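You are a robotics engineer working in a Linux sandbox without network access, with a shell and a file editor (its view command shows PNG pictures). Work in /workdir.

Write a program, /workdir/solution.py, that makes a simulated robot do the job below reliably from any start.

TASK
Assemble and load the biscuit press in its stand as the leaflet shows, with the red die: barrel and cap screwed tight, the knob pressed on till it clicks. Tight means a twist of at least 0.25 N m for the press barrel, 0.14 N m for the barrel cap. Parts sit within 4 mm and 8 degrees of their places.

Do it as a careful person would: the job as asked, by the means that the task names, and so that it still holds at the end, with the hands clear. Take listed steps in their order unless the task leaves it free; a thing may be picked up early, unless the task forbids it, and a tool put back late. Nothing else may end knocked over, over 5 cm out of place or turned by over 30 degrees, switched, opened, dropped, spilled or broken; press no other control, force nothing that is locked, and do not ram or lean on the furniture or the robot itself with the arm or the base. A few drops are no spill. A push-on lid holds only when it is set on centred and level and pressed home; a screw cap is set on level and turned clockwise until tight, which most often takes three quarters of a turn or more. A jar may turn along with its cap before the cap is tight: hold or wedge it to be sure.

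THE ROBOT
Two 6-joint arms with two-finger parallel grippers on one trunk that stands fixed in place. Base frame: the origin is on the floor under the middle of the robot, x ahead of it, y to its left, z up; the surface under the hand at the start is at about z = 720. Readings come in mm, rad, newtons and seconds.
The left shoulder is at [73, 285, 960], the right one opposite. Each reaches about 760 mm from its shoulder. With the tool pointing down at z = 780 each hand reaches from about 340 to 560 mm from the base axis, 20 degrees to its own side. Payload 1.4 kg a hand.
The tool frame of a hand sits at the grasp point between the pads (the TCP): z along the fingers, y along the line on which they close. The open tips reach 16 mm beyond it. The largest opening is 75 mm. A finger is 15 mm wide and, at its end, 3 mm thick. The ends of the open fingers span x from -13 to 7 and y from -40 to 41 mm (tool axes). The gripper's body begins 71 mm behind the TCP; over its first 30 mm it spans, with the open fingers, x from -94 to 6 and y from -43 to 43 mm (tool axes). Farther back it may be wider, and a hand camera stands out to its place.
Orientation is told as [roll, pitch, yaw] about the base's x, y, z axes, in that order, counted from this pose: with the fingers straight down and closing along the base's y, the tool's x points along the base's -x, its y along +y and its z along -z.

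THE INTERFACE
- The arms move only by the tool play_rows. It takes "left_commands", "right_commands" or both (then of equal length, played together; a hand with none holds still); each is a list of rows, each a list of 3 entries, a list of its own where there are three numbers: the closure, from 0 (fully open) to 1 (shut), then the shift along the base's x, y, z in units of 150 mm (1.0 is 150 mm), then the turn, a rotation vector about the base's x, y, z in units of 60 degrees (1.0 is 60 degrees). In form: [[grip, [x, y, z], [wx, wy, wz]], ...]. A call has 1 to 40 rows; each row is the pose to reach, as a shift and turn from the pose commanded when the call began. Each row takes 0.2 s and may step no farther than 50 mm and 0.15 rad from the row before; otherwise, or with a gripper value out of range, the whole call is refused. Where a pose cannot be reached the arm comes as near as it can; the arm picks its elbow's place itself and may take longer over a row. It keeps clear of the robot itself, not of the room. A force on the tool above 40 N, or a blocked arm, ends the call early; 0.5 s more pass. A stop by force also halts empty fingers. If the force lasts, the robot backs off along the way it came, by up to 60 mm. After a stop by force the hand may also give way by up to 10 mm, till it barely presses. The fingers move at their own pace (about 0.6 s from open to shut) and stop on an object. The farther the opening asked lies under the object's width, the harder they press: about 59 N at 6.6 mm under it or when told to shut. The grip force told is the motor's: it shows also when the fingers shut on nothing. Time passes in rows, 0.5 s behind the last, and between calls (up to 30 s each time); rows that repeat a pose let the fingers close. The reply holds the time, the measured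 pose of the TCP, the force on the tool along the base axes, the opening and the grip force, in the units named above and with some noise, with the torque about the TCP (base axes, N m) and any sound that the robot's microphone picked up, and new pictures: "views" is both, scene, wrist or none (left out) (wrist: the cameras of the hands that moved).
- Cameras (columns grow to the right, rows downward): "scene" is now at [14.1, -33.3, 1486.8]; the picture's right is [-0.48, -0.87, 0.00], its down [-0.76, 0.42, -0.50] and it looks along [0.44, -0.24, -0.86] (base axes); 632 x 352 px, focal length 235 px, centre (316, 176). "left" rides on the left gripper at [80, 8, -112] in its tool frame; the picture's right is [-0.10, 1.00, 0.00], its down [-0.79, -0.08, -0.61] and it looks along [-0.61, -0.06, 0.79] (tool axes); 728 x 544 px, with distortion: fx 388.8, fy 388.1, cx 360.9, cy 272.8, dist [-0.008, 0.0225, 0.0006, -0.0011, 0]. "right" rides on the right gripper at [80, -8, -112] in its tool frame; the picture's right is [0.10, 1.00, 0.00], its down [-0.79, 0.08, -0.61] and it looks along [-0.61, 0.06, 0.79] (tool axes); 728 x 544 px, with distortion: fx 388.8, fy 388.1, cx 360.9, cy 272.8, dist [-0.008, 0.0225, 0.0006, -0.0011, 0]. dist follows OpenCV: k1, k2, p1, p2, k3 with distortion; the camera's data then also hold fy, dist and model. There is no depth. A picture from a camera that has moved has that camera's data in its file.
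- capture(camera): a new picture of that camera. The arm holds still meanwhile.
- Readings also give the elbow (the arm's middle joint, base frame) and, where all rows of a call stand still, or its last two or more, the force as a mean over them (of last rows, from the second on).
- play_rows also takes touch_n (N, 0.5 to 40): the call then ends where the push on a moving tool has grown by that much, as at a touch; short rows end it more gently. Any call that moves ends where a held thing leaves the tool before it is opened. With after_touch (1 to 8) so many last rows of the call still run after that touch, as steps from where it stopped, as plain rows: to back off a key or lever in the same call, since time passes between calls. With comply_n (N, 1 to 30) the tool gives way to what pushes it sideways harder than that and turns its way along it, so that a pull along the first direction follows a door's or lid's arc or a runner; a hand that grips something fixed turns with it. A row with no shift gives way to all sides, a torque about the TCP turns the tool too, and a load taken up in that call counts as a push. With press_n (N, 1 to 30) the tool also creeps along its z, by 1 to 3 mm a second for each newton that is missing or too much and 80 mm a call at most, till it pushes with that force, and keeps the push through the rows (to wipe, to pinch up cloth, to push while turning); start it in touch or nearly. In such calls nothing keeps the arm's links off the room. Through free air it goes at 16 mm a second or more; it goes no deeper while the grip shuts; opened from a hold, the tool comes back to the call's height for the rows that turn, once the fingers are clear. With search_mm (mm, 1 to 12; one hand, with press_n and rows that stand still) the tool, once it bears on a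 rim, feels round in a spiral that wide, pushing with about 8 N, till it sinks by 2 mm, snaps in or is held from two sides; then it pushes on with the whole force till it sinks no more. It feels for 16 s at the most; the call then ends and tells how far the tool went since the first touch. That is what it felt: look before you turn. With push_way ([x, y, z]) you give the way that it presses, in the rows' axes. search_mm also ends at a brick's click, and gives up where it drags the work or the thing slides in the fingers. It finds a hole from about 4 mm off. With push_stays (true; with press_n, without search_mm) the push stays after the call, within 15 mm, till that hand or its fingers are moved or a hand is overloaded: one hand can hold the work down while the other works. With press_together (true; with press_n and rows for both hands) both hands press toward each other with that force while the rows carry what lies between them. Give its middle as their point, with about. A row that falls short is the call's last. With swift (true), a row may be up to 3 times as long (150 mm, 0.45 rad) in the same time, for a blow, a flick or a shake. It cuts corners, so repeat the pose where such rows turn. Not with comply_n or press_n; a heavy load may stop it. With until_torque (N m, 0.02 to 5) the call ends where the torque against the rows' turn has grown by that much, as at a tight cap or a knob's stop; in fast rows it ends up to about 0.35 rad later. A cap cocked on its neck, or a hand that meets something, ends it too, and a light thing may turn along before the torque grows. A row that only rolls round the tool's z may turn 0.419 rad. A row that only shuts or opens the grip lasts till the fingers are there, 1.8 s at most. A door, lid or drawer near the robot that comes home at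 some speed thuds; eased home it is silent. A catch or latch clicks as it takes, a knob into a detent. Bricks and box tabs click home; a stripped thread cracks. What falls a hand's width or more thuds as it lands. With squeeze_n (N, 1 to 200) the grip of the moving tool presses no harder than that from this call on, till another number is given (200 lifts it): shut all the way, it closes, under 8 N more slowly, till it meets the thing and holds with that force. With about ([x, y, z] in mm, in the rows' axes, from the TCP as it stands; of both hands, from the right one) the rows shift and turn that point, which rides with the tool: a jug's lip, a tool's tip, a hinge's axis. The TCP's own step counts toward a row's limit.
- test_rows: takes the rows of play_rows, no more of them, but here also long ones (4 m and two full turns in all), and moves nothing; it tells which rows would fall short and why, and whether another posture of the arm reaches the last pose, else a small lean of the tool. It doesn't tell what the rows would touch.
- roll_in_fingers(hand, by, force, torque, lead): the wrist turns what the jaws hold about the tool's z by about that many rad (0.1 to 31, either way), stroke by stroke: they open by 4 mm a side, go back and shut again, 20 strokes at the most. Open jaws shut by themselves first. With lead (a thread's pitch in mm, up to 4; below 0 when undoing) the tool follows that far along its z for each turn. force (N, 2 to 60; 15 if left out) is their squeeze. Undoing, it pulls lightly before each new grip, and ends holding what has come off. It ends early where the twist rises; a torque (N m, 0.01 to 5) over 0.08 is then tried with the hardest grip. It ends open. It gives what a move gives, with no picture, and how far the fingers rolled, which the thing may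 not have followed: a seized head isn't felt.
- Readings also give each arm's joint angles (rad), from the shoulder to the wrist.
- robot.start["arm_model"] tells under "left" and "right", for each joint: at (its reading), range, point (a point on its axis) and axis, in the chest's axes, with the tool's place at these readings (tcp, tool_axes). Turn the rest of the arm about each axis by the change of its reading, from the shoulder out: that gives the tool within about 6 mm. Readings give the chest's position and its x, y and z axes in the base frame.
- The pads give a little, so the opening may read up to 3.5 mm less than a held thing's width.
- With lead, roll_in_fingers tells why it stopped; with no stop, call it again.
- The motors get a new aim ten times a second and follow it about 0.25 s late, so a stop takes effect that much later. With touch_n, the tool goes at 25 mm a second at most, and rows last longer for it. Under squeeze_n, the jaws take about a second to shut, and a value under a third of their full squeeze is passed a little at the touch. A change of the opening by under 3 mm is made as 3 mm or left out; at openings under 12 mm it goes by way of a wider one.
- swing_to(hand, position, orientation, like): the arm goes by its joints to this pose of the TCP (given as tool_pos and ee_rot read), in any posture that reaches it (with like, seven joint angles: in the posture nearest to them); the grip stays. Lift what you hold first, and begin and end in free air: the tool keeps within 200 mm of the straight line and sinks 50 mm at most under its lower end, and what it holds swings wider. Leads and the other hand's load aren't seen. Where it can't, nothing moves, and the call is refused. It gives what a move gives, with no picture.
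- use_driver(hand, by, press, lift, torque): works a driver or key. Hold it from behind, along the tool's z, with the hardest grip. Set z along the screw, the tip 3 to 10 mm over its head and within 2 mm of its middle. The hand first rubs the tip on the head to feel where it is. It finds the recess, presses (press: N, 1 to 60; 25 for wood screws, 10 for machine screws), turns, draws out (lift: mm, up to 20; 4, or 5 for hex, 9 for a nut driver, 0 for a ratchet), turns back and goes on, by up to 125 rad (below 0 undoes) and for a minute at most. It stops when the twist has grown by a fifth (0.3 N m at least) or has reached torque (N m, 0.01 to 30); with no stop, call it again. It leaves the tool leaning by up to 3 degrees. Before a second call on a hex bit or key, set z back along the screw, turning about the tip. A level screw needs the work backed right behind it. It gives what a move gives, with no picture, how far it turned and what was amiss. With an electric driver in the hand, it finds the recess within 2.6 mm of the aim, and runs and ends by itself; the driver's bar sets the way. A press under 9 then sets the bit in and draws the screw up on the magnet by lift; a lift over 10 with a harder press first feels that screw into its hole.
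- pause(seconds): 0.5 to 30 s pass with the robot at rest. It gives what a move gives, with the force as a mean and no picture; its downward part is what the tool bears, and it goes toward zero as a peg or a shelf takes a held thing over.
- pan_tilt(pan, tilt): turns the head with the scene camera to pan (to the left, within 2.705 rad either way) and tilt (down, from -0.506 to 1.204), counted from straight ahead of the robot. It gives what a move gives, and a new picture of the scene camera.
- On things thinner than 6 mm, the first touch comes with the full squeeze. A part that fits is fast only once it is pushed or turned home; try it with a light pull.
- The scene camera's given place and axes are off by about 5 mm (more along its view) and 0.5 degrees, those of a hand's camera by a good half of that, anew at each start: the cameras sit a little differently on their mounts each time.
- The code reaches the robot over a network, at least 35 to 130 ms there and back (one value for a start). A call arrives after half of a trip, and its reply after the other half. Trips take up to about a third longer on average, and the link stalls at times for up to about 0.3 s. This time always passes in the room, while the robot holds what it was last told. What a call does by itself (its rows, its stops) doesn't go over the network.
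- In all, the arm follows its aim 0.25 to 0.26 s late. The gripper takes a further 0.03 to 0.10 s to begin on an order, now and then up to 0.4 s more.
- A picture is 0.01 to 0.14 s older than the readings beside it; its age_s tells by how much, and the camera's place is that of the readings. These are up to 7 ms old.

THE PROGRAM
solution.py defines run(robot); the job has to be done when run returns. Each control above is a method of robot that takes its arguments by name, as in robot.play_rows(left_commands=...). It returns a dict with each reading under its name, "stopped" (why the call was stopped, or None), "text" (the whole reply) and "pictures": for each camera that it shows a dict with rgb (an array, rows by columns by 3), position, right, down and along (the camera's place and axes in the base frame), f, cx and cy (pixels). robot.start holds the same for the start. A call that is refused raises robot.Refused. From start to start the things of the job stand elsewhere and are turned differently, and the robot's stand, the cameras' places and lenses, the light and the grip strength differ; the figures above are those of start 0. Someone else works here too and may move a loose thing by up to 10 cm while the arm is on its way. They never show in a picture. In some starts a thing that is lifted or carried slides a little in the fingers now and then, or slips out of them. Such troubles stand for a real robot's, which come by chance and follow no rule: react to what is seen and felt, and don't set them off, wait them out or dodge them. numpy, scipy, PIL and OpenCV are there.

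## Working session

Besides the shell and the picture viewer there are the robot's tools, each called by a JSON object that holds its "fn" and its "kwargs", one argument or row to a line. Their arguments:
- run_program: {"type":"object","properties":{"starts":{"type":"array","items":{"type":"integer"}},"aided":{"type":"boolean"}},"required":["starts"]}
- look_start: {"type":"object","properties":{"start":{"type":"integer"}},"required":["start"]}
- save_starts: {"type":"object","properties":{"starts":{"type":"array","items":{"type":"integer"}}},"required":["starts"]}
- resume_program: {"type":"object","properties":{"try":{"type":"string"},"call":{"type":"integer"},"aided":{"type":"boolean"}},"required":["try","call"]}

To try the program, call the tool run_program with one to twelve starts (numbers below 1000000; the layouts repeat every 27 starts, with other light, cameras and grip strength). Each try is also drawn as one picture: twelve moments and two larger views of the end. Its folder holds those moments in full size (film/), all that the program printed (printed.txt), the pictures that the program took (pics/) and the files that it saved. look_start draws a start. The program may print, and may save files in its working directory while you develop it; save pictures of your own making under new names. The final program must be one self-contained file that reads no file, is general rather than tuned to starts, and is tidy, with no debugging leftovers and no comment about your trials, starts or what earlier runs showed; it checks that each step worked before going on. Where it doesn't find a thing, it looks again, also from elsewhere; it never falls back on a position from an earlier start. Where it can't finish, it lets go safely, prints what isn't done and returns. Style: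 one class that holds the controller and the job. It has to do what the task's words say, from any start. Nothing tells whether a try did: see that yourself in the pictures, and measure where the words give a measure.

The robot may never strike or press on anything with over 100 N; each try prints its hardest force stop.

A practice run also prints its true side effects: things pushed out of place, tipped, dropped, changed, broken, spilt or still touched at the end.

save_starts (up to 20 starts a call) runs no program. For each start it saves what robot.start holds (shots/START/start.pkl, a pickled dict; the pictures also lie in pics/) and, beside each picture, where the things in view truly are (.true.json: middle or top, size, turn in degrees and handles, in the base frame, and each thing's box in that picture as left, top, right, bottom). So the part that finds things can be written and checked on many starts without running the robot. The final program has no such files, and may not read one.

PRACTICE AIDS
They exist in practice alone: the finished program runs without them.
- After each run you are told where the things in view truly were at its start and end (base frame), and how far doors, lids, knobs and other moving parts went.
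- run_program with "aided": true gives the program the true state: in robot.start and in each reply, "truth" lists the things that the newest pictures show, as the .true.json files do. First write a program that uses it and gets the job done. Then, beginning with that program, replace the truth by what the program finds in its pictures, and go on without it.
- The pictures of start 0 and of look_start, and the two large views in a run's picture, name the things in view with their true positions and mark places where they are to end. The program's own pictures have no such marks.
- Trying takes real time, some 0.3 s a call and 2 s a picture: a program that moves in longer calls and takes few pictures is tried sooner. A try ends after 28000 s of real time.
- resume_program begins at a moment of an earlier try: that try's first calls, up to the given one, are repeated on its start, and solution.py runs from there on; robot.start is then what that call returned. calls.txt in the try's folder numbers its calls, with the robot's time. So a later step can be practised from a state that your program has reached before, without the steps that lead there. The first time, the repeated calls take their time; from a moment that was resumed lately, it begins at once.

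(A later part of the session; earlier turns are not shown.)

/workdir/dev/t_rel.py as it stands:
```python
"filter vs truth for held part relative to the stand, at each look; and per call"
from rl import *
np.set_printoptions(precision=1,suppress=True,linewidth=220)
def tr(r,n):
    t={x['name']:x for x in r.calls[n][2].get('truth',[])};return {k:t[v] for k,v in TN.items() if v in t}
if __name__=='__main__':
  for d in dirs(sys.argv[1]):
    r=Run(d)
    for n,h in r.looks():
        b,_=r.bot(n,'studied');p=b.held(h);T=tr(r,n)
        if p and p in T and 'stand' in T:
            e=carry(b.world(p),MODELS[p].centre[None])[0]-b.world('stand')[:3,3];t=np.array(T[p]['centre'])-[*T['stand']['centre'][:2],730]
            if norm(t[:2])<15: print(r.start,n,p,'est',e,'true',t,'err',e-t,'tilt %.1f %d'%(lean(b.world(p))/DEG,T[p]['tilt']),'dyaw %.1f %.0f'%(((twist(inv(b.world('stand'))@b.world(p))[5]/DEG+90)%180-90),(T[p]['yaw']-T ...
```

```bash
cd /workdir; cat dev/src/5_*.py dev/src/6_*.py
```

```text
    # ------------------------------------------------------------ finding things

    def find_board(self):
        """Find the board and the stand with the scene camera, turning the head until both show."""
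        spots = grid(np.arange(250, 700, 12), np.arange(-400, 400, 12), [BOARD_TOP])
        groups = [(spin(Z, yaw * DEG), spots) for yaw in range(-170, -10, 4)]
        for pan, tilt in ((0, 1.05), (0.3, 0.95), (-0.3, 0.95), (0, 0.8)):
            picture = self.note(self.robot.pan_tilt(pan=pan, tilt=tilt))["pictures"]["scene"]
            view = make_view(picture)
            view.eye = camera_pose(picture)
            cov = spread((10, 10, 6), (0.6, 0.6, 2.5))
            fits = [fit(view, MODELS["board"], inv(view.eye) @ frame, cov)
                    for frame in shortlist(MODELS["board"], [view], [view.free], groups, 1000.0)]
            best = max(filter(None, fits), key=lambda result: result.support, default=None)
            if best is None or best.support < GOOD_SUPPORT:
                continue
            board = view.eye @ best.frame
            level = pose((*board[:2, 3], BOARD_TOP), Z * np.arctan2(board[1, 0], board[0, 0]))
            self.believe("board", level, spread((8, 8, 0.01), (0.001, 0.001, 1)))
            view.eye, view.doubt = inv(best.frame), best.cov
            if self.find("stand", [view]):
                return
        raise RuntimeError("the board with the stand on it was not found")

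    def ground(self, spots, name=None):
        """Height of the table, the board or the stand's base under spots of the board's frame."""
        height = np.where((abs(spots[:, :2]) < BOARD_HALF).all(1), 0.0, TABLE_TOP - BOARD_TOP)
        if name != "stand" and "stand" in self.things():
            local = carry(inv(self.frames["stand"]), np.c_[spots[:, :2], np.zeros(len(spots))])
            height[(abs(local[:, :2]) < (75, 55)).all(1)] = 16
        return height

    def resting_groups(self, name, rest):
        """Candidate poses on the board, beside it and leaning over its edge, as (turn, positions)."""
        shape = MODELS[name]
        spots = grid(np.arange(-430, 420, 5.0), np.arange(-195, 240, 5.0), [0])
        ground = self.ground(spots, name)
        keyed = np.arange(0, 180, 15 if name == "ring" else 8) if shape.planes else [0]
        for yaw in keyed if rest % 180 == 0 else range(0, 360, 12):
            turn = spin(Z, yaw * DEG) @ spin(Y, rest * DEG) @ pose(-shape.centre)
            yield turn, spots + np.outer(ground - carry(turn, shape.skin)[:, 2].min(), Z)
            for outward in (X, -X, Y, -Y) if name != "stand" else ():
                beyond = spots @ outward - abs(outward[:2]) @ BOARD_HALF
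                tipped = spin(np.cross(Z, outward), (10 if rest % 180 else 20) * DEG) @ turn
                height = TABLE_TOP - BOARD_TOP - carry(tipped, shape.skin)[:, 2].min()
                yield tipped, spots[(beyond > -4) & (beyond < 28)] + height * Z

    def resting_doubt(self, name, frame, shift, yaw):
        """Covariance of a thing at rest: free to slide and turn, and to tip unless it stands flat."""
        centre = carry(frame, MODELS[name].centre[None])
        flat = abs(frame[2, 2]) > 0.998 and (abs(centre[0, :2]) < BOARD_HALF - 12).all()
        flat = name == "stand" or flat and abs(carry(frame, MODELS[name].skin)[:, 2].min()) < 1.5
        cov = spread((shift, shift, 0.3), (0.2, 0.2, yaw)) if flat else spread((shift, shift, 3), (7, 7, yaw))
        local = adjoint(inv(frame) @ pose(centre[0]))
        return local @ cov @ local.T

    def verify(self, name, frame, views):
        """Refine a candidate pose over the views, nearest first; gives its support and the pose."""
        others = [(MODELS[other], inv(self.world("board")) @ self.world(other))
                  for other in self.things() if other not in (name, "board") and self.parents[other] not in SIDE]
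        views = [view for view in views if in_view(view, (inv(view.eye) @ frame)[:3, 3])]
        cov, support, evidence = self.resting_doubt(name, frame, 4, 6), 0.0, 25.0
        for view in sorted(views, key=lambda view: norm(view.eye[:3, 3] - frame[:3, 3]))[:5]:
            back, local = inv(view.eye), adjoint(inv(frame))
            doubt = cov + 2 * local @ view.doubt @ local.T + spread(0.5, 0.5)
            result = fit(view, MODELS[name], back @ frame, doubt, [(shape, back @ at) for shape, at in others])
            if result:
                weight = result.count * (300 / norm(result.frame[:3, 3])) ** 2
                support += weight * result.support * ramp(result.surprise, 60, 15)
                evidence += weight
            if result and result.support > GOOD_SUPPORT:
                gain = solve(doubt, cov).T
                frame = frame @ nudge(gain @ twist(inv(back @ frame) @ result.frame))
                cov = cov - gain @ (doubt - result.cov) @ gain.T
        centre = carry(frame, MODELS[name].centre[None])
        clash = any(distance(shape, carry(inv(at), centre))[0] < (0 if shape is MODELS["stand"] else 12)
                    for shape, at in others)
        return (0.0 if clash else support / evidence), frame

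    def find(self, name, views, needed=FOUND_SUPPORT):
        """Search these views for a loose thing, and take it into the filter if it is there."""
        shape, masks = MODELS[name], [view.free.copy() for view in views]
        for (view, free), other in product(zip(views, masks), self.things()):
            if other not in (name, "board", "stand") and self.parents[other] not in SIDE:
                frame = inv(self.world("board") @ view.eye) @ self.world(other)
                cover(view, free, carry(frame, MODELS[other].skin))
        best, found = 0.0, None
        for rest in shape.rests:
            odds = 1.0 if rest == shape.rests[0] else 0.9
            for guess in shortlist(shape, views, masks, self.resting_groups(name, rest)):
                support, frame = self.verify(name, guess, views)
                if odds * support > best:
                    best, found = odds * support, frame
            if best > SURE_SUPPORT + 0.1:
                break
        if best > 0.6 * needed:
            best, found = max([(best, found), *self.rivals(name, found, views)], key=lambda pair: pair[0])
        if best > needed:
            self.believe(name, found, self.resting_doubt(name, found, 5, 5), "board")
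        return best > needed

    def rivals(self, name, frame, views):
        """The lookalikes of a pose, as verify gives them."""
        return [self.verify(name, guess, views) for guess in frame @ MODELS[name].lookalikes]

    def mistaken(self, view, name):
        """Whether a lookalike of a loose thing's pose fits a picture better; it is then believed instead."""
        if self.parents[name] != "board":
            return False
        own = self.verify(name, self.frames[name], [view])[0]
        support, frame = max(self.rivals(name, self.frames[name], [view]), key=lambda pair: pair[0], default=(0, None))
        if support > own + 0.06:
            self.believe(name, frame, self.resting_doubt(name, frame, 3, 3), "board")
        return support > own + 0.06

    def look(self, hand, fingers=False):
        reply = self.send(hand, self.command[hand][None], views="wrist")
        return self.study(hand, reply["pictures"][hand], fingers)

    def look_at(self, hand, target, reach=330, roll=0.0, fingers=False):
        """Look at a point from about this far off, with the hand rolled about this much."""
        swings, tilts, rolls, reaches = grid(np.array([-30, 0, 30]) * DEG, np.arange(0, 61, 10) * DEG,
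                                             roll + np.array([-40, 0, 40]) * DEG, reach * np.r_[0.8, 1, 1.3, 1.7]).T
        bearing = np.arctan2(*(target - shoulder(hand))[1::-1])
        tools = (pose(target) @ spin(Z, bearing + swings) @ spin(Y, -tilts) @ spin(Z, rolls) @ FINGERS_DOWN
                 @ pose(-self.frames[hand, "camera"][:3, 3] - np.outer(reaches, SIGHT_LINE)))
        cost = (self.strain(hand, tools, self.opening[hand], 35) + abs(swings) + abs(tilts - 10 * DEG)
                + abs(rolls - roll) + 2 * abs(np.log(reaches / reach)))
        if not np.isfinite(cost.min()):
            return None
        self.travel(hand, tools[cost.argmin()])
        return self.look(hand, fingers)

    def sweep(self, hand, roll=0.0, across=-50.0):
        """Views of the half of the board on this hand's side."""
        self.park(other_hand(hand))
        spots = carry(self.world("board"), grid(-SIDE[hand] * np.r_[50, 190, 330], [across], [0]))
        return [view for spot in spots if (view := self.look_at(hand, spot, 360, roll))]

    def survey(self):
        """Calibrate both hands on the stand and find all the parts."""
        for hand in SIDE:
            self.park(hand)
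        self.find_board()
        views = []
        for hand in SIDE:
            self.park(other_hand(hand))
            for roll in (0.6, -0.6):
                views.append(self.look_at(hand, self.world("stand")[:3, 3], 300, roll, fingers=True))
            views += self.sweep(hand)
        for name in MODELS:
            if name not in self.frames:
                self.find(name, list(filter(None, views)))
        return True

    def locate(self, name):
        """Find a thing anew: round its last place first, then all over the board."""
        last = self.world(name if name in self.frames else "board")[:3, 3] * (1, 1, 0) + BOARD_TOP * Z
        self.lost.add(name)
        for hand in SIDE:
            self.lift(hand, BOARD_TOP + 120 - self.world(hand)[2, 3])
        hand = min(SIDE, key=lambda hand: norm(self.world(hand)[:3, 3] - last))
        self.park(other_hand(hand))
        views = [self.look_at(hand, last, 330, roll) for roll in (0.6, -0.6)]
        needed = SURE_SUPPORT
        for roll, across in ((0, -50), (0.6, 60), (-0.6, -110), (None, None)):
            if self.find(name, list(filter(None, views)), needed):
                return
            if roll is not None:
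                views += [view for hand in SIDE for view in self.sweep(hand, roll, across)]
            needed = FOUND_SUPPORT
        raise RuntimeError(f"the {name} was not found")

    # ------------------------------------------------------------ moving

    def clearance(self, hand, joints, width, ignore=()):
        """For each posture: the least gap between the hand, its load and its forearm, and anything else."""
        _, frames, tools = self.true_arm(hand, joints)
        balls, load = hand_balls(width), self.held(hand)
        if load and load not in ignore:
            skin = carry(self.frames[load], MODELS[load].skin)
            balls = np.vstack([balls, np.c_[skin, np.zeros(len(skin))]])
        points = np.concatenate([carry(tools, balls[:, :3]), forearm(frames)], 1)
        radii = np.r_[balls[:, 3], np.full(points.shape[1] - len(balls), 40)]
        gaps = (points[..., 2] - radii).min(1) - TABLE_TOP + FLOOR_BONUS
        _, frames, tool = self.true_arm(other_hand(hand), self.joints[other_hand(hand)])
        far = np.vstack([forearm(frames), carry(tool, np.array([(0, 0, -25), (-44, 0, -100), (60, 0, -115)]))])
        gaps = np.minimum(gaps, norm(points[:, ::4, None] - far, axis=-1).min((1, 2)) - 100)
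        solids = [(MODELS[name], self.world(name), FLOOR_BONUS if name == "board" else self.slack)
                  for name in self.things() if name not in ignore and self.parents[name] not in SIDE]
        if "board" in self.frames:
            solids.append((SURROUNDINGS, self.world("board"), FLOOR_BONUS + self.slack))
        for shape, frame, bonus in solids:
            near = norm(tools[:, :3, 3] - frame[:3, 3], axis=1) < shape.size + 330
            local = carry(inv(frame), points[near])
            gaps[near] = np.minimum(gaps[near], (distance(shape, local) - radii).min(1) + bonus)
        near = points[..., 0].min(1) < 250
        read = carry(forward(hand, joints[near]), balls[:, :3])
        own = np.minimum(distance(TRUNK, read), distance(ARM_FOOT, read - shoulder(hand)))
        gaps[near] = np.minimum(gaps[near], (own - balls[:, 3]).min(1))
        return gaps

    def strain(self, hand, tools, width, wanted, ignore=()):
        """Cost of tool poses: it grows near joint limits and obstacles, and is infinite beyond them."""
        flat = tools.reshape(-1, 4, 4)
        cost = np.full(len(flat), np.inf)
        tried = np.flatnonzero(joint_room(backward(hand, flat)) > -0.15)
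        if len(tried):
            joints = self.aim(hand, flat[tried])
            room = joint_room(joints)
            gaps = self.clearance(hand, joints, width, ignore)
            soft = ramp(room, 0.25, 0.03) + 2 * ramp(gaps, wanted, wanted / 4) + ramp(joints[:, 2], 0.9, 0.35)
            cost[tried] = np.where((room > 0.03) & (gaps > wanted / 4), soft, np.inf)
        return cost.reshape(tools.shape[:-2])

    def send(self, hand, tools, **options):
        """Play commanded poses as rows. Falling short, or a stop that is no twist, raises InterruptedError."""
        closure = float(np.clip(1 - self.opening[hand] / 75, 0, 1))
        tools = in_steps(self.command[hand], tools)
        for first in range(0, len(tools), 40):
            start, chunk = self.command[hand], tools[first:first + 40]
            shifts = (chunk[:, :3, 3] - start[:3, 3]) / 150
            turns = twist(chunk @ inv(start))[:, 3:] / (60 * DEG)
            rows = [[closure, shift, turn] for shift, turn in zip(shifts.tolist(), turns.tolist())]
            reply = self.note(self.robot.play_rows(**{hand + "_commands": rows}, **options))
            self.command[hand] = chunk[-1]
            trouble = reply["stopped"] or next((key for key in reply if "out of reach" in key), None)
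            if trouble:
                self.command[hand] = self.reading(hand)
                self.adrift.add(hand)
                if "until_torque" not in options or "torque" not in trouble:
                    raise InterruptedError(trouble)
                break
        return reply

    def follow(self, hand, route, pace=1.0):
        """Move through postures, easing in and out."""
        dense = between(route, 30)
        steps = twist(inv(forward(hand, dense[:-1])) @ forward(hand, dense[1:]))
        lengths = np.maximum(norm(steps[:, :3], axis=1) / 42, norm(steps[:, 3:], axis=1) / 0.135) / pace
        clock = np.r_[0, np.cumsum(lengths)]
        phase = np.linspace(0, 1, int(1.5 * clock[-1]) + 3)[1:]
        times = clock[-1] * phase**2 * (3 - 2 * phase)
        self.send(hand, forward(hand, np.stack([np.interp(times, clock, column) for column in dense.T], -1)))

    def raised(self, hand, joints, lift):
        """A posture that holds the tool higher, leaning it outward as far as the reach requires."""
        tool = forward(hand, joints)
        sideways = np.cross(spin(Z, joints[0])[:3, 0], Z)
        tools = pose(tool[:3, 3] + lift * Z) @ spin(sideways, np.arange(0, 41, 5) * DEG) @ pose(-tool[:3, 3]) @ tool
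        options = backward(hand, tools)
        fine = joint_room(options) > min(0.02, joint_room(joints) - 0.001)
        return options[fine.argmax()] if fine.any() else joints

    def lift(self, hand, height):
        """Raise the tool straight up."""
        if height > 0:
            start = backward(hand, self.command[hand])
            self.follow(hand, np.array([start, self.raised(hand, start, height)]), 0.4)

    def travel(self, hand, goal):
        """Go to a tool pose by the lowest route that stays clear of everything."""
        start, end = backward(hand, self.command[hand]), self.aim(hand, goal)
        rise = forward(hand, end)[2, 3] - self.command[hand][2, 3]
        width = max(self.reply[hand + "_gripper_width"], self.opening[hand])
        routes = []
        for lift, level in product((0, 15, 35, 60, 100, 150, 210), (0, 1)):
            route = np.array([start, self.raised(hand, start, lift + level * max(rise, 0)),
                              self.raised(hand, end, lift + level * max(-rise, 0)), end])
            path = between(route, 6, 30, 6)
            gaps, spots = self.clearance(hand, path, width), forward(hand, path)[:, :3, 3]
            allowed = [gaps[i] - 2 + 0.15 * norm(spots - spots[i], axis=1) for i in (0, -1)]
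            routes.append(((np.minimum(np.minimum(*allowed), 25) - gaps).max(), route))
            if routes[-1][0] <= 0:
                break
        self.follow(hand, min(routes, key=lambda pair: pair[0])[1], 0.7 if self.held(hand) else 1.0)
        if hand in self.adrift:
            self.pin(hand)

    def pin(self, hand):
        """In free air, give the hand's pose outright, so that the commanded pose is known exactly."""
        tool = self.command[hand]
        angles = Rotation.from_matrix((tool @ FINGERS_DOWN)[:3, :3]).as_euler("xyz")
        try:
            self.note(self.robot.swing_to(hand=hand, position=tool[:3, 3].tolist(), orientation=angles.tolist(),
                                          like=self.reply[hand + "_joint angles"]))
            self.adrift.discard(hand)
        except self.robot.Refused:
            pass

    def steer(self, hand, tools, **options):
        """Move the real tool from the first of these poses through the rest, leading each joint by its friction."""
        joints = self.aim(hand, tools)
        lead = JOINT_FRICTION * np.clip(np.diff(joints, axis=0) / (0.12 * DEG), -1, 1)
        return self.send(hand, forward(hand, joints[1:] + lead + self.droop[hand]), **options)

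    def glide(self, hand, goal, step=8.0, **options):
        """Move the tool straight to a pose."""
        start = self.world(hand)
        move = twist(inv(start) @ goal)
        count = int(max(norm(move[:3]) / step, norm(move[3:]) / 0.08)) + 1
        self.steer(hand, start @ nudge(np.outer(np.arange(count + 1) / count, move)), **options)

    def settle(self, hand, goal, point, tolerance, tries=4):
        """Bring a point of the tool to rest where the goal pose has it, shaking off the joints' friction."""
        joints = self.aim(hand, goal)
        for _ in range(tries):
            self.send(hand, forward(hand, joints + self.droop[hand] + np.outer(SHAKE_FADE, SHAKE)))
            self.play[hand] *= 0.5
            self.droop[hand] = np.clip(self.droop[hand] + 0.6 * (joints - self.joints[hand]), -1.3 * DEG, 1.3 * DEG)
            miss = (carry(self.world(hand), point[None]) - carry(goal, point[None]))[0]
            if norm(miss * (1, 1, 0.4)) < tolerance:
                return

    def bear(self, hand, goal, force=0.0, torque=0.0):
        """Hold a pose while pushing straight down (N) and twisting clockwise (N m) at the pads."""
        joints = self.aim(hand, goal)
        torques = jacobian(hand, joints, carry(forward(hand, joints), PAD[None])[0]) @ np.r_[-force * Z, -torque * Z]
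        route = [backward(hand, self.command[hand]), joints + self.droop[hand] + torques * (JOINT_GIVE + JOINT_FLEX)]
        return self.send(hand, forward(hand, between(route, 4)[[1, 2, 3, 4, 4]]))

    def grip(self, hand, opening, **options):
        self.opening[hand] = opening
        return self.send(hand, self.command[hand][None], **options)[hand + "_gripper_width"]

    def park(self, hand):
        goal = pose((275, 370 * SIDE[hand], 1005), Z * 0.3 * SIDE[hand]) @ FINGERS_DOWN
        if norm(self.world(hand)[:3, 3] - goal[:3, 3]) > 40:
            self.travel(hand, goal)
```

```bash
cd /workdir; cat dev/src/7_*.py; cat dev/harness.py
```

```text
    # ------------------------------------------------------------ planning

    def seat(self, name, height):
        """An upright pose on the axis of a part's base, at this height over the base's foot."""
        frame = self.world("stand")
        frame[:3, 3] = carry(self.world(JOB[name].base), height * Z[None])[0]
        return frame

    def pick_costs(self, hand, name, frame, ignore=()):
        """Cost of each grasp of a part at this pose, and of its approach."""
        tools, opening = frame @ grasps(name), open_width(name)
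        steep = lean(tools @ FINGERS_DOWN) < 80 * DEG
        cost = np.full(steep.shape, np.inf)
        cost[steep] = self.strain(hand, tools[steep], opening, 16, ignore)
        fine = np.isfinite(cost)
        cost[fine] += 0.5 * self.strain(hand, tools[fine] @ slide(Z, -BACK_OFF), opening, 16, ignore)
        return cost + 1.5 * lean(tools @ FINGERS_DOWN)

    def seat_costs(self, hand, name, holds):
        """Cost of fitting a part with these tool poses in its frame."""
        part = JOB[name]
        cost = sum(self.strain(hand, self.seat(name, height) @ holds, open_width(name), 16, [name]) / 2
                   for height in (part.release + 8, part.entries[0] + HOVER))
        heading = np.arctan2(*(self.seat(name, 0)[:3, 3] - shoulder(hand))[1::-1])
        return cost + 0.3 * ((self.seat(name, 0) @ holds)[..., :3, 0] @ spin(Z, heading)[:3, 0] + 1)

    def finish_costs(self, hand, name):
        """For each grasp: the least cost of fitting the part when it is held so."""
        holds, count = grasps(name), len(TOP_TILTS)
        cost = np.full(holds.shape[:2], np.inf)
        cost[:count] = self.seat_costs(hand, name, holds[:count]) + 1.5 * abs(TOP_TILTS - 0.15)[:, None]
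        if name == "ring":
            return np.minimum(cost, np.roll(cost, len(GRASP_TURNS) // 2, 1))
        return np.broadcast_to(cost.min(1, keepdims=True), cost.shape)

    def free_spots(self, name):
        """Places of the board, in its frame, where a part can be put down between the others."""
        spots = grid(np.arange(-300, 301, 30.0), np.arange(-90, 91, 30.0), [10])
        points = carry(self.world("board"), spots)
        gaps = np.min([distance(MODELS[other], carry(inv(self.world(other)), points))
                       for other in self.things() if other not in (name, "board")], 0)
        order = np.argsort(norm(points[:, :2] - (370, 0.5 * self.world("stand")[1, 3]), axis=1) - 2 * gaps.clip(0, 80))
        spots, chosen = spots[order][gaps[order] > MODELS[name].size * 0.6 + 22] * (1, 1, 0), []
        while len(spots) and len(chosen) < 14:
            chosen.append(spots[0])
            spots = spots[norm(spots - spots[0], axis=1) > 50]
        return chosen

    def rest_poses(self, name):
        """World poses at which a part can be put down: upright, then on its side if it is not upright now."""
        shape, spots = MODELS[name], self.free_spots(name)
        yaws = (0, 60, 120) if name == "ring" else (0,)
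        poses = [pose(spot, Z * yaw * DEG) for spot, yaw in product(spots, yaws)]
        for spot, yaw in product(spots[:5], range(0, 360, 45)) if self.world(name)[2, 2] < 0.5 else ():
            turn = spin(Z, yaw * DEG) @ spin(Y, -shape.side * DEG) @ pose(-shape.centre)
            poses.append(pose(spot - carry(turn, shape.skin)[:, 2].min() * Z) @ turn)
        return [self.world("board") @ frame for frame in poses]

    def routes(self, name, finish):
        """Ways to go on with a part in hand, as (place to put it down or None, costs per hand and grasp)."""
        ways = [(None, finish)]
        yield ways[0]
        for spot in self.rest_poses(name):
            there = {hand: self.pick_costs(hand, name, spot, [name]) for hand in SIDE}
            upright = spot[2, 2] > 0.9
            onward = min((there[hand] + costs[hand]).min() for hand in SIDE for _, costs in ways[:1 if upright else None])
            if upright and name != "ring":
                there = {hand: cost.min(1, keepdims=True) for hand, cost in there.items()}
            way = spot, {hand: cost + onward + RELAY_COST for hand, cost in there.items()}
            ways += [way] * int(upright)
            yield way

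    def plan(self, name):
        """Choose the hand and the grasp, and a place to put the part down if no grasp serves at once."""
        frames = [self.world(name)] + [self.world(name) @ pose(2 * MODELS[name].centre, np.pi * X)] * (name in DROPPED)
        if name != "ring":
            frames = [frame @ spin(Z, np.arctan2(frame[2, 1], frame[2, 0])) for frame in frames]
        best = Record(cost=np.inf)
        for self.slack in (0.0, 4.0, 9.0):
            finish = {hand: self.finish_costs(hand, name) for hand in SIDE}
            picks = [(hand, frame, self.pick_costs(hand, name, frame)) for hand, frame in product(SIDE, frames)]
            floor = min(cost.min() for *_, cost in picks) + min(cost.min() for cost in finish.values()) + RELAY_COST
            for spot, onward in self.routes(name, finish):
                for hand, frame, cost in picks:
                    cost = cost + onward[hand]
                    index = np.unravel_index(cost.argmin(), cost.shape)
                    if cost[index] < best.cost:
                        best = Record(hand=hand, frame=frame, grasp=grasps(name)[index], cost=cost[index], spot=spot)
                if best.cost <= floor:
                    break
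            if np.isfinite(best.cost):
                return best
        raise RuntimeError(f"the {name} is out of reach")

    def plan_stroke(self, name):
        """The hand, and its poses in the frame of a screwed part, for the best clockwise stroke."""
        holds = spin(Z, -STROKE_STEP * np.arange(72)) @ grasps(name)[:len(TOP_TILTS), :1]
        options = []
        for hand in SIDE:
            cost = sum(self.strain(hand, self.seat(name, height) @ holds, open_width(name), 16, [name]) / 2
                       for height in (JOB[name].seat, JOB[name].rest + 10))
            gain = 4.5 - cost - abs(TOP_TILTS - 0.15)[:, None]
            totals = np.cumsum([np.roll(gain, -i, 1) for i in range(40)], 0)
            count, row, first = np.unravel_index(totals.argmax(), totals.shape)
            options.append((totals.max(), hand, np.roll(holds[row], -first, 0)[:count + 1]))
        _, hand, stroke = max(options, key=lambda option: option[0])
        if len(stroke) < 4:
            raise RuntimeError(f"there is no room to turn the {name}")
        return hand, stroke

# ======================= dev harness =======================
import pickle, time, copy, traceback, os
np.set_printoptions(precision=2, suppress=True, linewidth=220)
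LOGF = open('out.txt', 'w', buffering=1)
def log(*a): print(*a, file=LOGF)
class Tap:
    def __init__(s, r): s.r = r; s.start = r.start; s.Refused = r.Refused; s.calls = [('start', {}, r.start)]; s.n = 0
    def __getattr__(s, name):
        def f(**k):
            t = time.time(); r = getattr(s.r, name)(**k); s.n += 1; s.calls.append((name, k, r))
            o = {a: b for a, b in k.items() if not a.endswith('_commands') and a != 'views'}
            h = next((a[:-9] for a in k if a.endswith('_commands')), None)
            if h and (set(o) - {'touch_n'} or r.get('stopped')):
                extra = [l for l in r['text'].split('\n') if not l.startswith(('t:', 'left_', 'right_', 'chest', 'head pan', 'left joints', 'right joints', 'truth', 'views', 'picture'))]
                log('   #%d' % s.n, h, len(k[h + '_commands']), o, 'F', r[h + '_wrist_force'], 'M', r[h + '_moment'], 'w', r[h + '_gripper_width'], r[h + '_finger_force'], '|', ' '.join(extra)[:400])
            else:
                for l in r.get('text', '').split('\n'):
                    if 'sound' in l or 'heard' in l: log('   #%d' % s.n, l[:200])
            return r
        return f
def state(b): return copy.deepcopy({k: v for k, v in b.__dict__.items() if k not in ('robot', 'reply')})
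SNAPS = []
def brief(a):
    if isinstance(a, np.ndarray): return '%s<%.0f' % (a[:3, 3].round(1), lean(a) / DEG) if a.shape == (4, 4) else str(a.round(1)) if a.size < 7 else 'arr'
    if isinstance(a, (list, tuple)): return '(' + ','.join(brief(x) for x in a[:4]) + ')' if not (a and isinstance(a[0], Record)) else '%d views' % len(a)
    if isinstance(a, Record): return 'R{' + ' '.join('%s=%s' % (k, brief(v)) for k, v in a.__dict__.items() if k in ('hand', 'cost', 'tilt', 'spot', 'support')) + '}'
    return '%.2f' % a if isinstance(a, float) else str(a)
def trace(name, result=False):
    f = getattr(BiscuitPress, name, None)
    if f is None: return
    def g(b, *a, **k):
        if not result: log('#%d t%.0f %s' % (b.robot.n, b.reply['t'], name), *map(brief, a)); SNAPS.append((name, b.robot.n, a, state(b))) if name in CHECKPOINTS else None
        t = time.time(); r = f(b, *a, **k)
        if result: log('#%d t%.0f %s' % (b.robot.n, b.reply['t'], name), *map(brief, a), '->', brief(r), '%.1fs' % (time.time() - t))
        return r
    setattr(BiscuitPress, name, g)
CHECKPOINTS = ('advance', 'survey')
_study = BiscuitPress.study
def study(b, hand, picture, fingers=False):
    pre = state(b); SNAPS.append(('study', b.robot.n, (hand, fingers), pre))
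    v = _study(b, hand, picture, fingers); SNAPS.append(('studied', b.robot.n, (hand, v.eye), state(b)))
    log('   #%d look %s' % (b.robot.n, hand), ' '.join('%s%s:%.2f/%.0f' % ('' if x.good else '!', k.replace(' die', ''), x.support, x.surprise) for k, x in v.seen.items()))
    return v
BiscuitPress.study = study
for n_ in 'survey advance pick insert screw set_down recover locate withdraw check_seat'.split(): trace(n_)
for n_ in 'find plan enter tighten'.split(): trace(n_, True)
def miss(b, name):
    e = (b.world(name) @ pose(MODELS[name].centre) - b.seat(name, MODELS[name].centre[2]))[:3, 3]
    return 'xy %s h %.1f lean %.1f' % (e[:2].round(1), b.height(name), lean(b.world(name)) / DEG)
_in_place = BiscuitPress.in_place
def in_place(b, name):
    r = _in_place(b, name)
    if b.parents[name] == 'stand': log('   in_place', name, r, miss(b, name))
    return r
BiscuitPress.in_place = in_place
_bear = BiscuitPress.bear
def bear(b, hand, goal, force=0.0, torque=0.0):
    w0 = b.world(hand); r = _bear(b, hand, goal, force, torque); w = b.world(hand)
    log('      #%d bear %.1f %.2f' % (b.robot.n, force, torque), 'F', r[hand + '_wrist_force'], 'M', r[hand + '_moment'], 'off', (w - goal)[:3, 3].round(1), (twist(w @ inv(goal))[3:] / DEG).round(1), 'z %.1f' % w[2, 3], 'dyaw %.2f' % (twist(w @ inv(w0))[5] / DEG), r.get('heard') or '')
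    return r
BiscuitPress.bear = bear
_send = BiscuitPress.send
def send(b, hand, tools, **k):
    try: return _send(b, hand, tools, **k)
    except InterruptedError as e:
        log('   #%d STOP' % b.robot.n, e, '|', ' < '.join(f.name for f in traceback.extract_stack()[-2::-1] if f.name not in ('g', 'f', '<module>'))[:120]); raise
BiscuitPress.send = send
def finish(b):
    for n in b.things(): log('end', n, b.parents[n], brief(b.world(n) @ pose(MODELS[n].centre)), brief(b.frames[n]))
    calls = [(n, k, {**r, 'pictures': {c: {a: x for a, x in p.items() if a != 'rgb'} for c, p in (r.get('pictures') or {}).items()}}) for n, k, r in b.robot.calls]
    pickle.dump((calls, SNAPS), open('log.pkl', 'wb'))
def body(b): b.run()
def run(robot):
    b = BiscuitPress(Tap(robot))
    try: body(b)
    except Exception: log(traceback.format_exc()); print(traceback.format_exc()[-600:])
    finally: finish(b)
```

```bash
cd /workdir; cat dev/src/8_*.py dev/src/9_*.py
```

```text
    # ------------------------------------------------------------ handling

    def confirm(self, view, name, doubt):
        """Whether the newest picture shows a thing where it is believed to be, or within this further doubt."""
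        if name in view.seen and not view.seen[name].good:
            self.loosen(name, doubt)
            self.measure(view, name)
        return name in view.seen and view.seen[name].good

    def inspect(self, hand, name):
        """Measure how a part lies in the fingers; gives the picture, or None if the part does not show."""
        self.loosen(name, grip_doubt(self.frames[name], 1.0, 2.0))
        view = self.look(hand)
        return view if self.confirm(view, name, grip_doubt(self.frames[name], 5, 12)) else None

    def pick(self, name, plan):
        """Take a part as planned; False if it turns out to be elsewhere or is missed."""
        hand, part = plan.hand, JOB[name]
        grasp = inv(self.world(name)) @ plan.frame @ plan.grasp
        self.park(other_hand(hand))
        self.opening[hand] = open_width(name)
        planned = self.world(name) @ grasp
        self.travel(hand, planned @ slide(Z, -BACK_OFF))
        for back in (22, 0, None):
            view = self.look(hand)
            if not self.confirm(view, name, self.resting_doubt(name, self.frames[name], 5, 6)):
                self.lost.add(name)
                return False
            goal = self.world(name) @ grasp
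            if self.mistaken(view, name) or norm(twist(inv(planned) @ goal) * (1, 1, 1, 60, 60, 60)) > 14:
                self.lift(hand, HOVER)
                return False
            if back is not None:
                self.glide(hand, goal @ slide(Z, -back), 12, touch_n=15)
        self.settle(hand, goal, PAD, 1.2, 3)
        if not self.clasp(hand, name, part.squeeze):
            self.let_go(hand, name)
            return False
        self.take(hand, name, inv(self.world(hand)) @ goal @ inv(plan.grasp))
        return True

    def clasp(self, hand, name, squeeze):
        """Shut the fingers; tells whether they have met something as wide as the part."""
        width = self.grip(hand, 0, squeeze_n=squeeze)
        return JOB[name].width - 8 < width < JOB[name].width + 6

    def take(self, hand, name, frame):
        """Note a part as gripped at this pose in the tool, and lift it clear."""
        height = HOVER if self.parents[name] == "board" else JOB[name].entries[0] + 10 - self.height(name)
        axis = frame[:3, 2] * (1, 0, 1) / norm(frame[::2, 2])
        frame = pose(PAD) @ pose(turn=np.cross(frame[:3, 2], axis)) @ pose(-PAD) @ frame
        frame[1, 3] = 0
        self.believe(name, frame, grip_doubt(frame, 1.2, 2.0), hand)
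        self.lift(hand, height)
        self.inspect(hand, name)

    def release(self, hand, name):
        """Stop pushing and open the fingers."""
        self.droop[hand] = np.zeros(6)
        self.glide(hand, self.world(hand))
        self.grip(hand, open_width(name))

    def let_go(self, hand, name, parent="board"):
        """Leave a part where it is and draw the hand away."""
        if self.held(hand):
            self.attach(name, parent, spread(1.5, 1.5))
        self.release(hand, name)
        self.lift(hand, BACK_OFF)

    def set_down(self, hand, name, spots):
        """Put a held part down at the best of these poses."""
        options = [spot @ spin(Z, turn) for spot in spots
                   for turn in (GRASP_TURNS if spot[2, 2] > 0.9 and name != "ring" else np.arange(-4, 5) * 3 * DEG)]
        tools = np.array(options) @ inv(self.frames[name])
        cost = sum(self.strain(hand, slide(Z, height) @ tools, open_width(name), 16, [name]) for height in (4, 25))
        if not np.isfinite(cost.min()):
            if len(spots) > 1:
                raise RuntimeError(f"there is no room to put the {name} down")
            return self.set_down(hand, name, self.rest_poses(name))
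        spot = options[cost.argmin()]
        self.travel(hand, slide(Z, 20) @ spot @ inv(self.frames[name]))
        self.inspect(hand, name)
        self.settle(hand, slide(Z, 5) @ spot @ inv(self.frames[name]), self.frames[name][:3, 3], 1.5, 3)
        self.glide(hand, slide(Z, -3) @ spot @ inv(self.frames[name]), 3)
        self.let_go(hand, name)
        self.loosen(name, self.resting_doubt(name, self.frames[name], 2, 3))
        self.look(hand)

    # ------------------------------------------------------------ fitting

    def height(self, name):
        """Height of a part's foot over the foot of its base."""
        return self.world(name)[2, 3] - self.world(JOB[name].base)[2, 3]

    def aligned(self, name, height, turn):
        """The tool pose that holds a part upright over its base."""
        return self.seat(name, height) @ spin(Z, turn) @ inv(self.frames[name])

    def in_place(self, name):
        """Whether a part lies centred, level and deep enough in the press."""
        part, height = JOB[name], self.height(name)
        centre = carry(inv(self.seat(name, height)) @ self.world(name), MODELS[name].centre[None])[0]
        return (self.parents[name] == "stand" and norm(centre[:2]) < 3.5 and lean(self.world(name)) < 6 * DEG
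                and height < part.rest + 3 and (name != "knob" or self.clicked))

    def stand_moved(self, view):
        """Whether a picture that should show the stand shows neither it nor anything in it."""
        self.confirm(view, "stand", self.resting_doubt("stand", self.frames["stand"], 3, 3))
        fits = [fit for name, fit in view.seen.items() if "stand" in (name, self.parents.get(name))]
        return bool(fits) and not any(fit.good for fit in fits)

    def enter(self, hand, name, turn, entry):
        """Centre a part just over an opening and let it in, lifting it again while it meets the rim."""
        part, trim = JOB[name], np.zeros(3)
        depth = min(5, entry - self.release_height(name) + 1)
        for offset in PECKS:
            self.settle(hand, pose(offset) @ self.aligned(name, entry + 4, turn), self.frames[name][:3, 3], 0.6)
            goal = pose(offset + trim) @ self.aligned(name, entry - depth, turn)
            self.glide(hand, goal, 2)
            if name == "plunger":
                self.bear(hand, goal, 3.0)
            if self.height(name) < entry - 0.45 * depth:
                return True
            trim -= 0.6 * ((self.world(name) - self.seat(name, 0))[:3, 3] - offset) * (1, 1, 0)
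            self.glide(hand, self.aligned(name, entry + 4, turn), 3)
            self.inspect(hand, name)
        return False

    def release_height(self, name):
        """How deep a held part is lowered; one that is left to drop goes as deep as the fingertips allow."""
        part = JOB[name]
        if name not in DROPPED:
            return part.release
        tips = np.insert(TIP_CORNERS + PAD[::2], 1, 0, 1)
        return part.release + part.tip - carry(inv(self.frames[name]), tips)[:, 2].min()

    def insert(self, hand, name):
        """Put a held part into the press; False if it has to be put down and taken anew."""
        part = JOB[name]
        turns = np.array([0, np.pi]) if name == "ring" else GRASP_TURNS
        cost = self.seat_costs(hand, name, spin(Z, turns) @ inv(self.frames[name]))
        if not np.isfinite(cost.min()):
            return False
        turn = turns[cost.argmin()]
        self.travel(hand, self.aligned(name, part.entries[0] + HOVER, turn))
        for height in (part.entries[0] + 7, None):
            view = self.inspect(hand, name)
            if view is None:
                return False
            if self.stand_moved(view):
                self.lost.add("stand")
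                return True
            if height:
                self.settle(hand, self.aligned(name, height, turn), self.frames[name][:3, 3], 1.0, 2)
        for entry in part.entries:
            if not self.enter(hand, name, turn, entry):
                self.lift(hand, part.entries[0] + HOVER - self.height(name))
                return False
        goal = self.aligned(name, self.release_height(name), turn)
        self.glide(hand, goal, 3)
        if name == "plunger":
            self.push_in(hand, name, goal)
        if name == "knob":
            self.click_on(hand, name, turn)
        self.let_go(hand, name, "stand")
        self.check_seat(hand, name, turn)
        return True

    def push_in(self, hand, name, goal):
        """Push the plunger against its friction until it meets the dough."""
        for force in np.arange(1.5, 14, 1.5):
            if self.height(name) > JOB[name].seat + 0.5:
                self.bear(hand, goal, force)

    def click_on(self, hand, name, turn):
        """Press the knob ever harder until it clicks, then bring it back to the height of the loaded press."""
        level = self.world(JOB[name].base)[2, 3] + JOB[name].seat
        self.sounds.clear()
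        for force in np.arange(6, 37, 3):
            self.bear(hand, self.aligned(name, self.height(name), turn), force)
            self.clicked = bool(self.sounds)
            if self.clicked:
                break
        goal = self.aligned(name, JOB[name].seat, turn)
        self.bear(hand, goal)
        for force in np.arange(1.5, 8, 1.5):
            if self.world(name)[2, 3] < level - 1:
                self.bear(hand, goal, -force)

    def check_seat(self, hand, name, turn):
        """Look for a part that has been let go in the press; it counts as lost unless it shows there."""
        expected = inv(self.world("stand")) @ self.seat(name, JOB[name].rest) @ spin(Z, turn)
        self.loosen("stand", spread((0.5, 0.5, 0), (0, 0, 0.5)))
        for roll in (None, 0.6, -0.6):
            self.believe(name, expected, spread((0.7, 0.7, 2), 1.0), "stand")
            view = self.look(hand) if roll is None else self.look_at(hand, self.world(name)[:3, 3], 260, roll)
            if view and self.confirm(view, name, spread((1.5, 1.5, 6), 6)):
                return
        self.lost.add(name)

    def screw(self, name):
        """Turn a part down its thread, stroke by stroke; True once it is tight at the bottom."""
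        hand, stroke = self.plan_stroke(name)
        self.park(other_hand(hand))
        self.opening[hand] = open_width(name)
        self.travel(hand, self.seat(name, self.height(name) + HOVER) @ stroke[0])
        for _ in range(int(6 * 2 * np.pi / STROKE_STEP / len(stroke))):
            view = self.look(hand)
            if self.stand_moved(view):
                self.lost.add("stand")
                return False
            axis = self.seat(name, self.height(name))
            self.glide(hand, axis @ stroke[0], 6)
            self.settle(hand, axis @ stroke[0], PAD, 0.8, 3)
            if not self.clasp(hand, name, 12):
                break
            start = self.world(hand)
            angles = np.arange(0, 2 * len(stroke) - 1) * STROKE_STEP / 2
            sink = np.minimum(3, angles / DEG) + PITCH * angles / (2 * np.pi)
            reply = self.steer(hand, axis @ slide(Z, -sink) @ spin(Z, -angles) @ stroke[0], until_torque=0.2)
            tight = reply["stopped"] and self.tighten(hand, name, axis, stroke[0])
            turned = self.turned(hand, axis, stroke[0])
            self.frames[name] = self.frames[name] @ slide(Z, -PITCH * turned / (2 * np.pi))
            self.loosen(name, spread((0.3, 0.3, 0.7), 0.3))
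            self.loosen("stand", spread((0.5, 0.5, 0), (0, 0, 1)))
            self.release(hand, name)
            if tight:
                self.lift(hand, BACK_OFF)
                self.look(hand)
                return self.height(name) < JOB[name].seat + 2.5
            self.follow(hand, self.aim(hand, axis @ spin(Z, np.linspace(-turned, 0, 12)) @ stroke[0]), 0.8)
        self.let_go(hand, name)
        return False

    def turned(self, hand, axis, hold):
        """How far a hand has gone clockwise about an axis since it had this pose in the axis' frame."""
        turn = inv(axis) @ self.world(hand) @ inv(hold)
        return (np.arctan2(turn[0, 1], turn[0, 0]) + 1) % (2 * np.pi) - 1

    def tighten(self, hand, name, axis, hold):
        """Twist a part with a set torque while pressing the stand down; True once it yields no more."""
        self.grip(hand, 0, squeeze_n=60)
        for _ in range(25):
            before = self.turned(hand, axis, hold)
            self.bear(hand, axis @ spin(Z, -before) @ hold, 12.0, TIGHT[name] + 0.25)
            if self.turned(hand, axis, hold) - before < 0.15 * DEG:
                return True
        return False

    # ------------------------------------------------------------ the job

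    def recover(self, trouble):
        """After a stop: free the hands, and count what has left the fingers as lost."""
        self.note(self.robot.pause(seconds=1.5))
        for hand in list(self.adrift):
            load = self.held(hand)
            if load and ("left the tool" in trouble or self.reply[hand + "_gripper_width"] < JOB[load].width - 8):
                self.attach(load, "board", spread(1, 1))
                self.lost.add(load)
            if not self.held(hand):
                self.grip(hand, max(self.opening[hand], min(75, self.reply[hand + "_gripper_width"] + 25)))
            self.lift(hand, BACK_OFF)

    def advance(self, name):
        """Take the next step that brings a part to its place; True once it is there and fast."""
        for thing in ("stand", name):
            if thing not in self.things():
                self.locate(thing)
        hand = self.parents[name]
        if hand in SIDE:
            if not self.insert(hand, name):
                self.set_down(hand, name, self.rest_poses(name))
        elif self.in_place(name):
            return name not in TIGHT or self.screw(name)
        else:
            plan = self.plan(name)
            if self.pick(name, plan) and plan.spot is not None:
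                self.set_down(plan.hand, name, [plan.spot])
        return False

    def persist(self, step, *args):
        """Repeat a step until it reports success, recovering from stops on the way."""
        trouble = None
        for _ in range(ATTEMPTS):
            try:
                if trouble:
                    self.recover(trouble)
                trouble = None
                if step(*args):
                    return
            except InterruptedError as stop:
                trouble = str(stop)
        raise RuntimeError(trouble or "it failed at every attempt")

    def withdraw(self):
        """Put down what the hands still hold and take them away."""
        for hand in SIDE:
            if load := self.held(hand):
                self.set_down(hand, load, self.rest_poses(load))
            self.park(hand)
        return True

    def run(self):
        to_do = list(JOB)
        try:
            self.persist(self.survey)
            while to_do:
                self.persist(self.advance, to_do[0])
                to_do.pop(0)
        except (RuntimeError, self.robot.Refused) as trouble:
            print(f"Not fitted: {', '.join(to_do)} ({trouble}).")
        try:
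            self.persist(self.withdraw)
        except (RuntimeError, self.robot.Refused) as trouble:
            print(f"The hands could not be taken clear ({trouble}).")

def run(robot):
    BiscuitPress(robot).run()
```

```bash
cd /workdir/dev; cat lg.sh; cat rl.py; cat t_inn.py; cat t_filter.py | head -60; W=200 ./lg.sh 015 6 | sed -n 1,90p
```

```text
#!/bin/bash
# lg.sh run start [from-pattern] [to-pattern]
f=$(ls -d /workdir/runs/$(printf %03d $1)_start$2/out.txt | tail -1)
awk -v a="${3:-advance ring}" -v b="${4:-^end }" '$0~a{f=1} f&&$0~b{exit} f' $f | grep -v '^  File\|^    [a-z].*[(=]\|^ *[~^]' | grep -v "${X:-touch_n.*| $\|settle}" | sed -E 's/ (green|yellow|board):[0-9.]+\/[0-9]+//g; s/; the commanded pose is now the measured one//; s/stopped in row/STOP row/' | cut -c1-${W:-260}
"load harness logs"
import sys,pickle,glob,time,copy;sys.path.insert(0,'/workdir/dev')
from main import *
from PIL import Image
from truths import truth
from sheet import sheet
np.set_printoptions(precision=1,suppress=True,linewidth=220)
TN={'stand':'press stand','ring':'winged nose ring','die':'flower die','green die':'clover die','yellow die':'ring die','barrel':'press barrel','dough':'dough log','plunger':'plunger','cap':'barrel cap','knob':'plunger knob','board':'white prep board'}
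def dirs(n,s='*'): return sorted(glob.glob(f'/workdir/runs/{int(n):03d}_start{s}'),key=lambda d:int(d.split('start')[-1]))
class Run:
    def __init__(s,d,start=None):
        if start is not None: d=dirs(d,start)[0]
        s.d=d;s.start=int(d.split('start')[-1].split('_')[0]);s.calls,s.snaps=pickle.load(open(d+'/log.pkl','rb'))
        s.files=sorted(f for f in glob.glob(d+'/pics/*.png') if not f.split('/')[-1].startswith('000'))
        s.pn={};k=0
        for i,c in enumerate(s.calls):
            for cam in (c[2]['pictures'] if i else ()): s.pn[i,cam]=s.files[k];assert s.files[k].endswith(cam+'.png');k+=1
    def pic(s,n,cam): return {**s.calls[n][2]['pictures'][cam],'rgb':np.array(Image.open(s.pn[n,cam]).convert('RGB'))}
    def bot(s,n,kind='study'):
        k,n,a,st=[x for x in s.snaps if x[0]==kind and x[1]==n][0];b=BiscuitPress.__new__(BiscuitPress);b.__dict__.update(copy.deepcopy(st));b.reply=s.calls[n][2];b.views=[];return b,a
    def looks(s): return [(x[1],x[2][0]) for x in s.snaps if x[0]=='study']
    def restudy(s,n):
        b,(h,f)=s.bot(n);v=b.study(h,s.pic(n,h),f);return b,v
def overlay(b,v,rgb,names=None,crop=None):
    im=(255*(rgb/255.)**0.8).astype(np.uint8);eye=b.world('board')@v.eye
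    for n in names or b.things():
        p,_=sight(v,MODELS[n],inv(eye)@b.world(n),b.occluders(eye,n));r=v.seen.get(n)
        for u in project(v,carry(inv(eye)@b.world(n),p))[::1]: cv2.circle(im,tuple((u*16).round().astype(int)),10,(0,220,0) if r is None or r.good else (255,0,255),-1,cv2.LINE_AA,4)
    return np.ascontiguousarray(im[::-1,::-1])
def show(run,ns,cols=2,over=True,scale=1.0):
    ims=[]
    for n in ns:
        b,(h,eye)=run.bot(n,'studied');b0,v=run.restudy(n);v.eye=eye;rgb=run.pic(n,h)['rgb']
        ims.append(overlay(b,v,rgb) if over else np.ascontiguousarray(rgb[::-1,::-1]))
    sheet(ims,cols,'/tmp/s.png',scale,ns)
def terr(b,s,n):
    T=truth(s%27);B=T['white prep board'];Bp=pose([*B['centre'][:2],730],Z*B['yaw']*DEG)
    f=inv(b.world('board'))@b.world(n);sk=carry(f,MODELS[n].skin);c=carry(f,MODELS[n].centre[None])[0]
    return c-carry(inv(Bp),np.array([T[TN[n]]['centre']]))[0],lean(f)/DEG-T[TN[n]]['tilt']
"camera pose per look, measured freely against the scene as known at call REF; saved for arm-model fitting"
from t_rel import *
def free_poses(r,ref,looks,names=None):
    b0,_=r.bot(ref,'studied');out=[]
    for n,h in looks:
        b,_=r.bot(n);b.lost=set()
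        for k in list(b.frames):
            if k in MODELS:
                if k in b0.frames and b0.parents[k] in(None,'board') and b.parents[k]==b0.parents[k] and (names is None or k in names): b.believe(k,b0.frames[k],spread(.15,.02),b0.parents[k])
                else: b.lost.add(k)
            else: b.believe(k,b0.frames[k],spread(.001,.0001),b0.parents[k])
        pred=b.world(h);b.believe((h,'tool'),b0.frames[h,'tool'],spread(5,1));b.believe((h,'jitter'),pose(),spread(.01,.01));pred=b.world(h)
        v=b.study(h,r.pic(n,h));s=b.slots[h,'tool']
        out.append((n,h,b.joints[h].copy(),b.play[h],b.world(h),pred,b.cov[s,s].copy(),{k:round(x.support,2) for k,x in v.seen.items() if x.good}))
    return out
if __name__=='__main__':
    r=Run(*map(int,sys.argv[1:3]));ref=int(sys.argv[3])
    for n,h,q,pl,T,P,C,seen in free_poses(r,ref,[x for x in r.looks() if int(sys.argv[4])<=x[0]<=int(sys.argv[5])]):
        J=np.array(r.calls[n][2][h+'_joint angles'])
        print(n,h[0],np.array2string(q,precision=2),'err',(T-P)[:3,3],np.array2string(twist(T@inv(P))[3:]/DEG,precision=2),'sd',np.sqrt(np.diag(C))[:3].max().round(1),' '.join(k[:3] for k in seen),(q-(J[[0,1,3,4,5,6]]-[0,0,0,0,np.pi/2,0]))/DEG)
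import sys,time;sys.path.insert(0,'/workdir/dev')
from main import *
from logs import load
from truths import truth
np.set_printoptions(precision=2,suppress=True,linewidth=200)
for s in [9,3,24]:
    L=load(7,s);b=BiscuitPress(Record(start=L[0][2]));T=truth(s)
    tp=lambda n:pose([*T[n]['centre'][:2],730],[0,0,T[n]['yaw']*DEG])
    b.believe('board',tp('white prep board')@pose([4,-3,0],[0,0,.01]),spread((6,6,.01),(.001,.001,1)))
    b.believe('stand',inv(tp('white prep board'))@tp('press stand')@pose([2,-2,0],[0,0,.03]),spread((4,4,.01),(.001,.001,3)),'board')
    n={'left':0,'right':0}
    for name,k,r,c in L[1:]:
        b.note(r)
        for h,p in (r.get('pictures') or {}).items():
            if h=='scene' or r[h+'_gripper_width']<70: continue
            n[h]+=1;g=b.relative((h,'camera'),'stand')[0];t=time.time()
            v=b.study(h,p,fingers=n[h]<3)
            e=twist(inv(g)@b.relative((h,'camera'),'stand')[0])
            if n[h]<7 or n[h]%5==0:print(s,h,n[h],'%.2fs'%(time.time()-t),e[:3],e[3:]/DEG,{k:'%.2f/%.0f'%(x.support,x.surprise) for k,x in v.seen.items()})
    print(b.world('stand')[:3,3],T['press stand']['centre'])ls: cannot access '/workdir/runs/013_start6/out.txt': No such file or directory
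```

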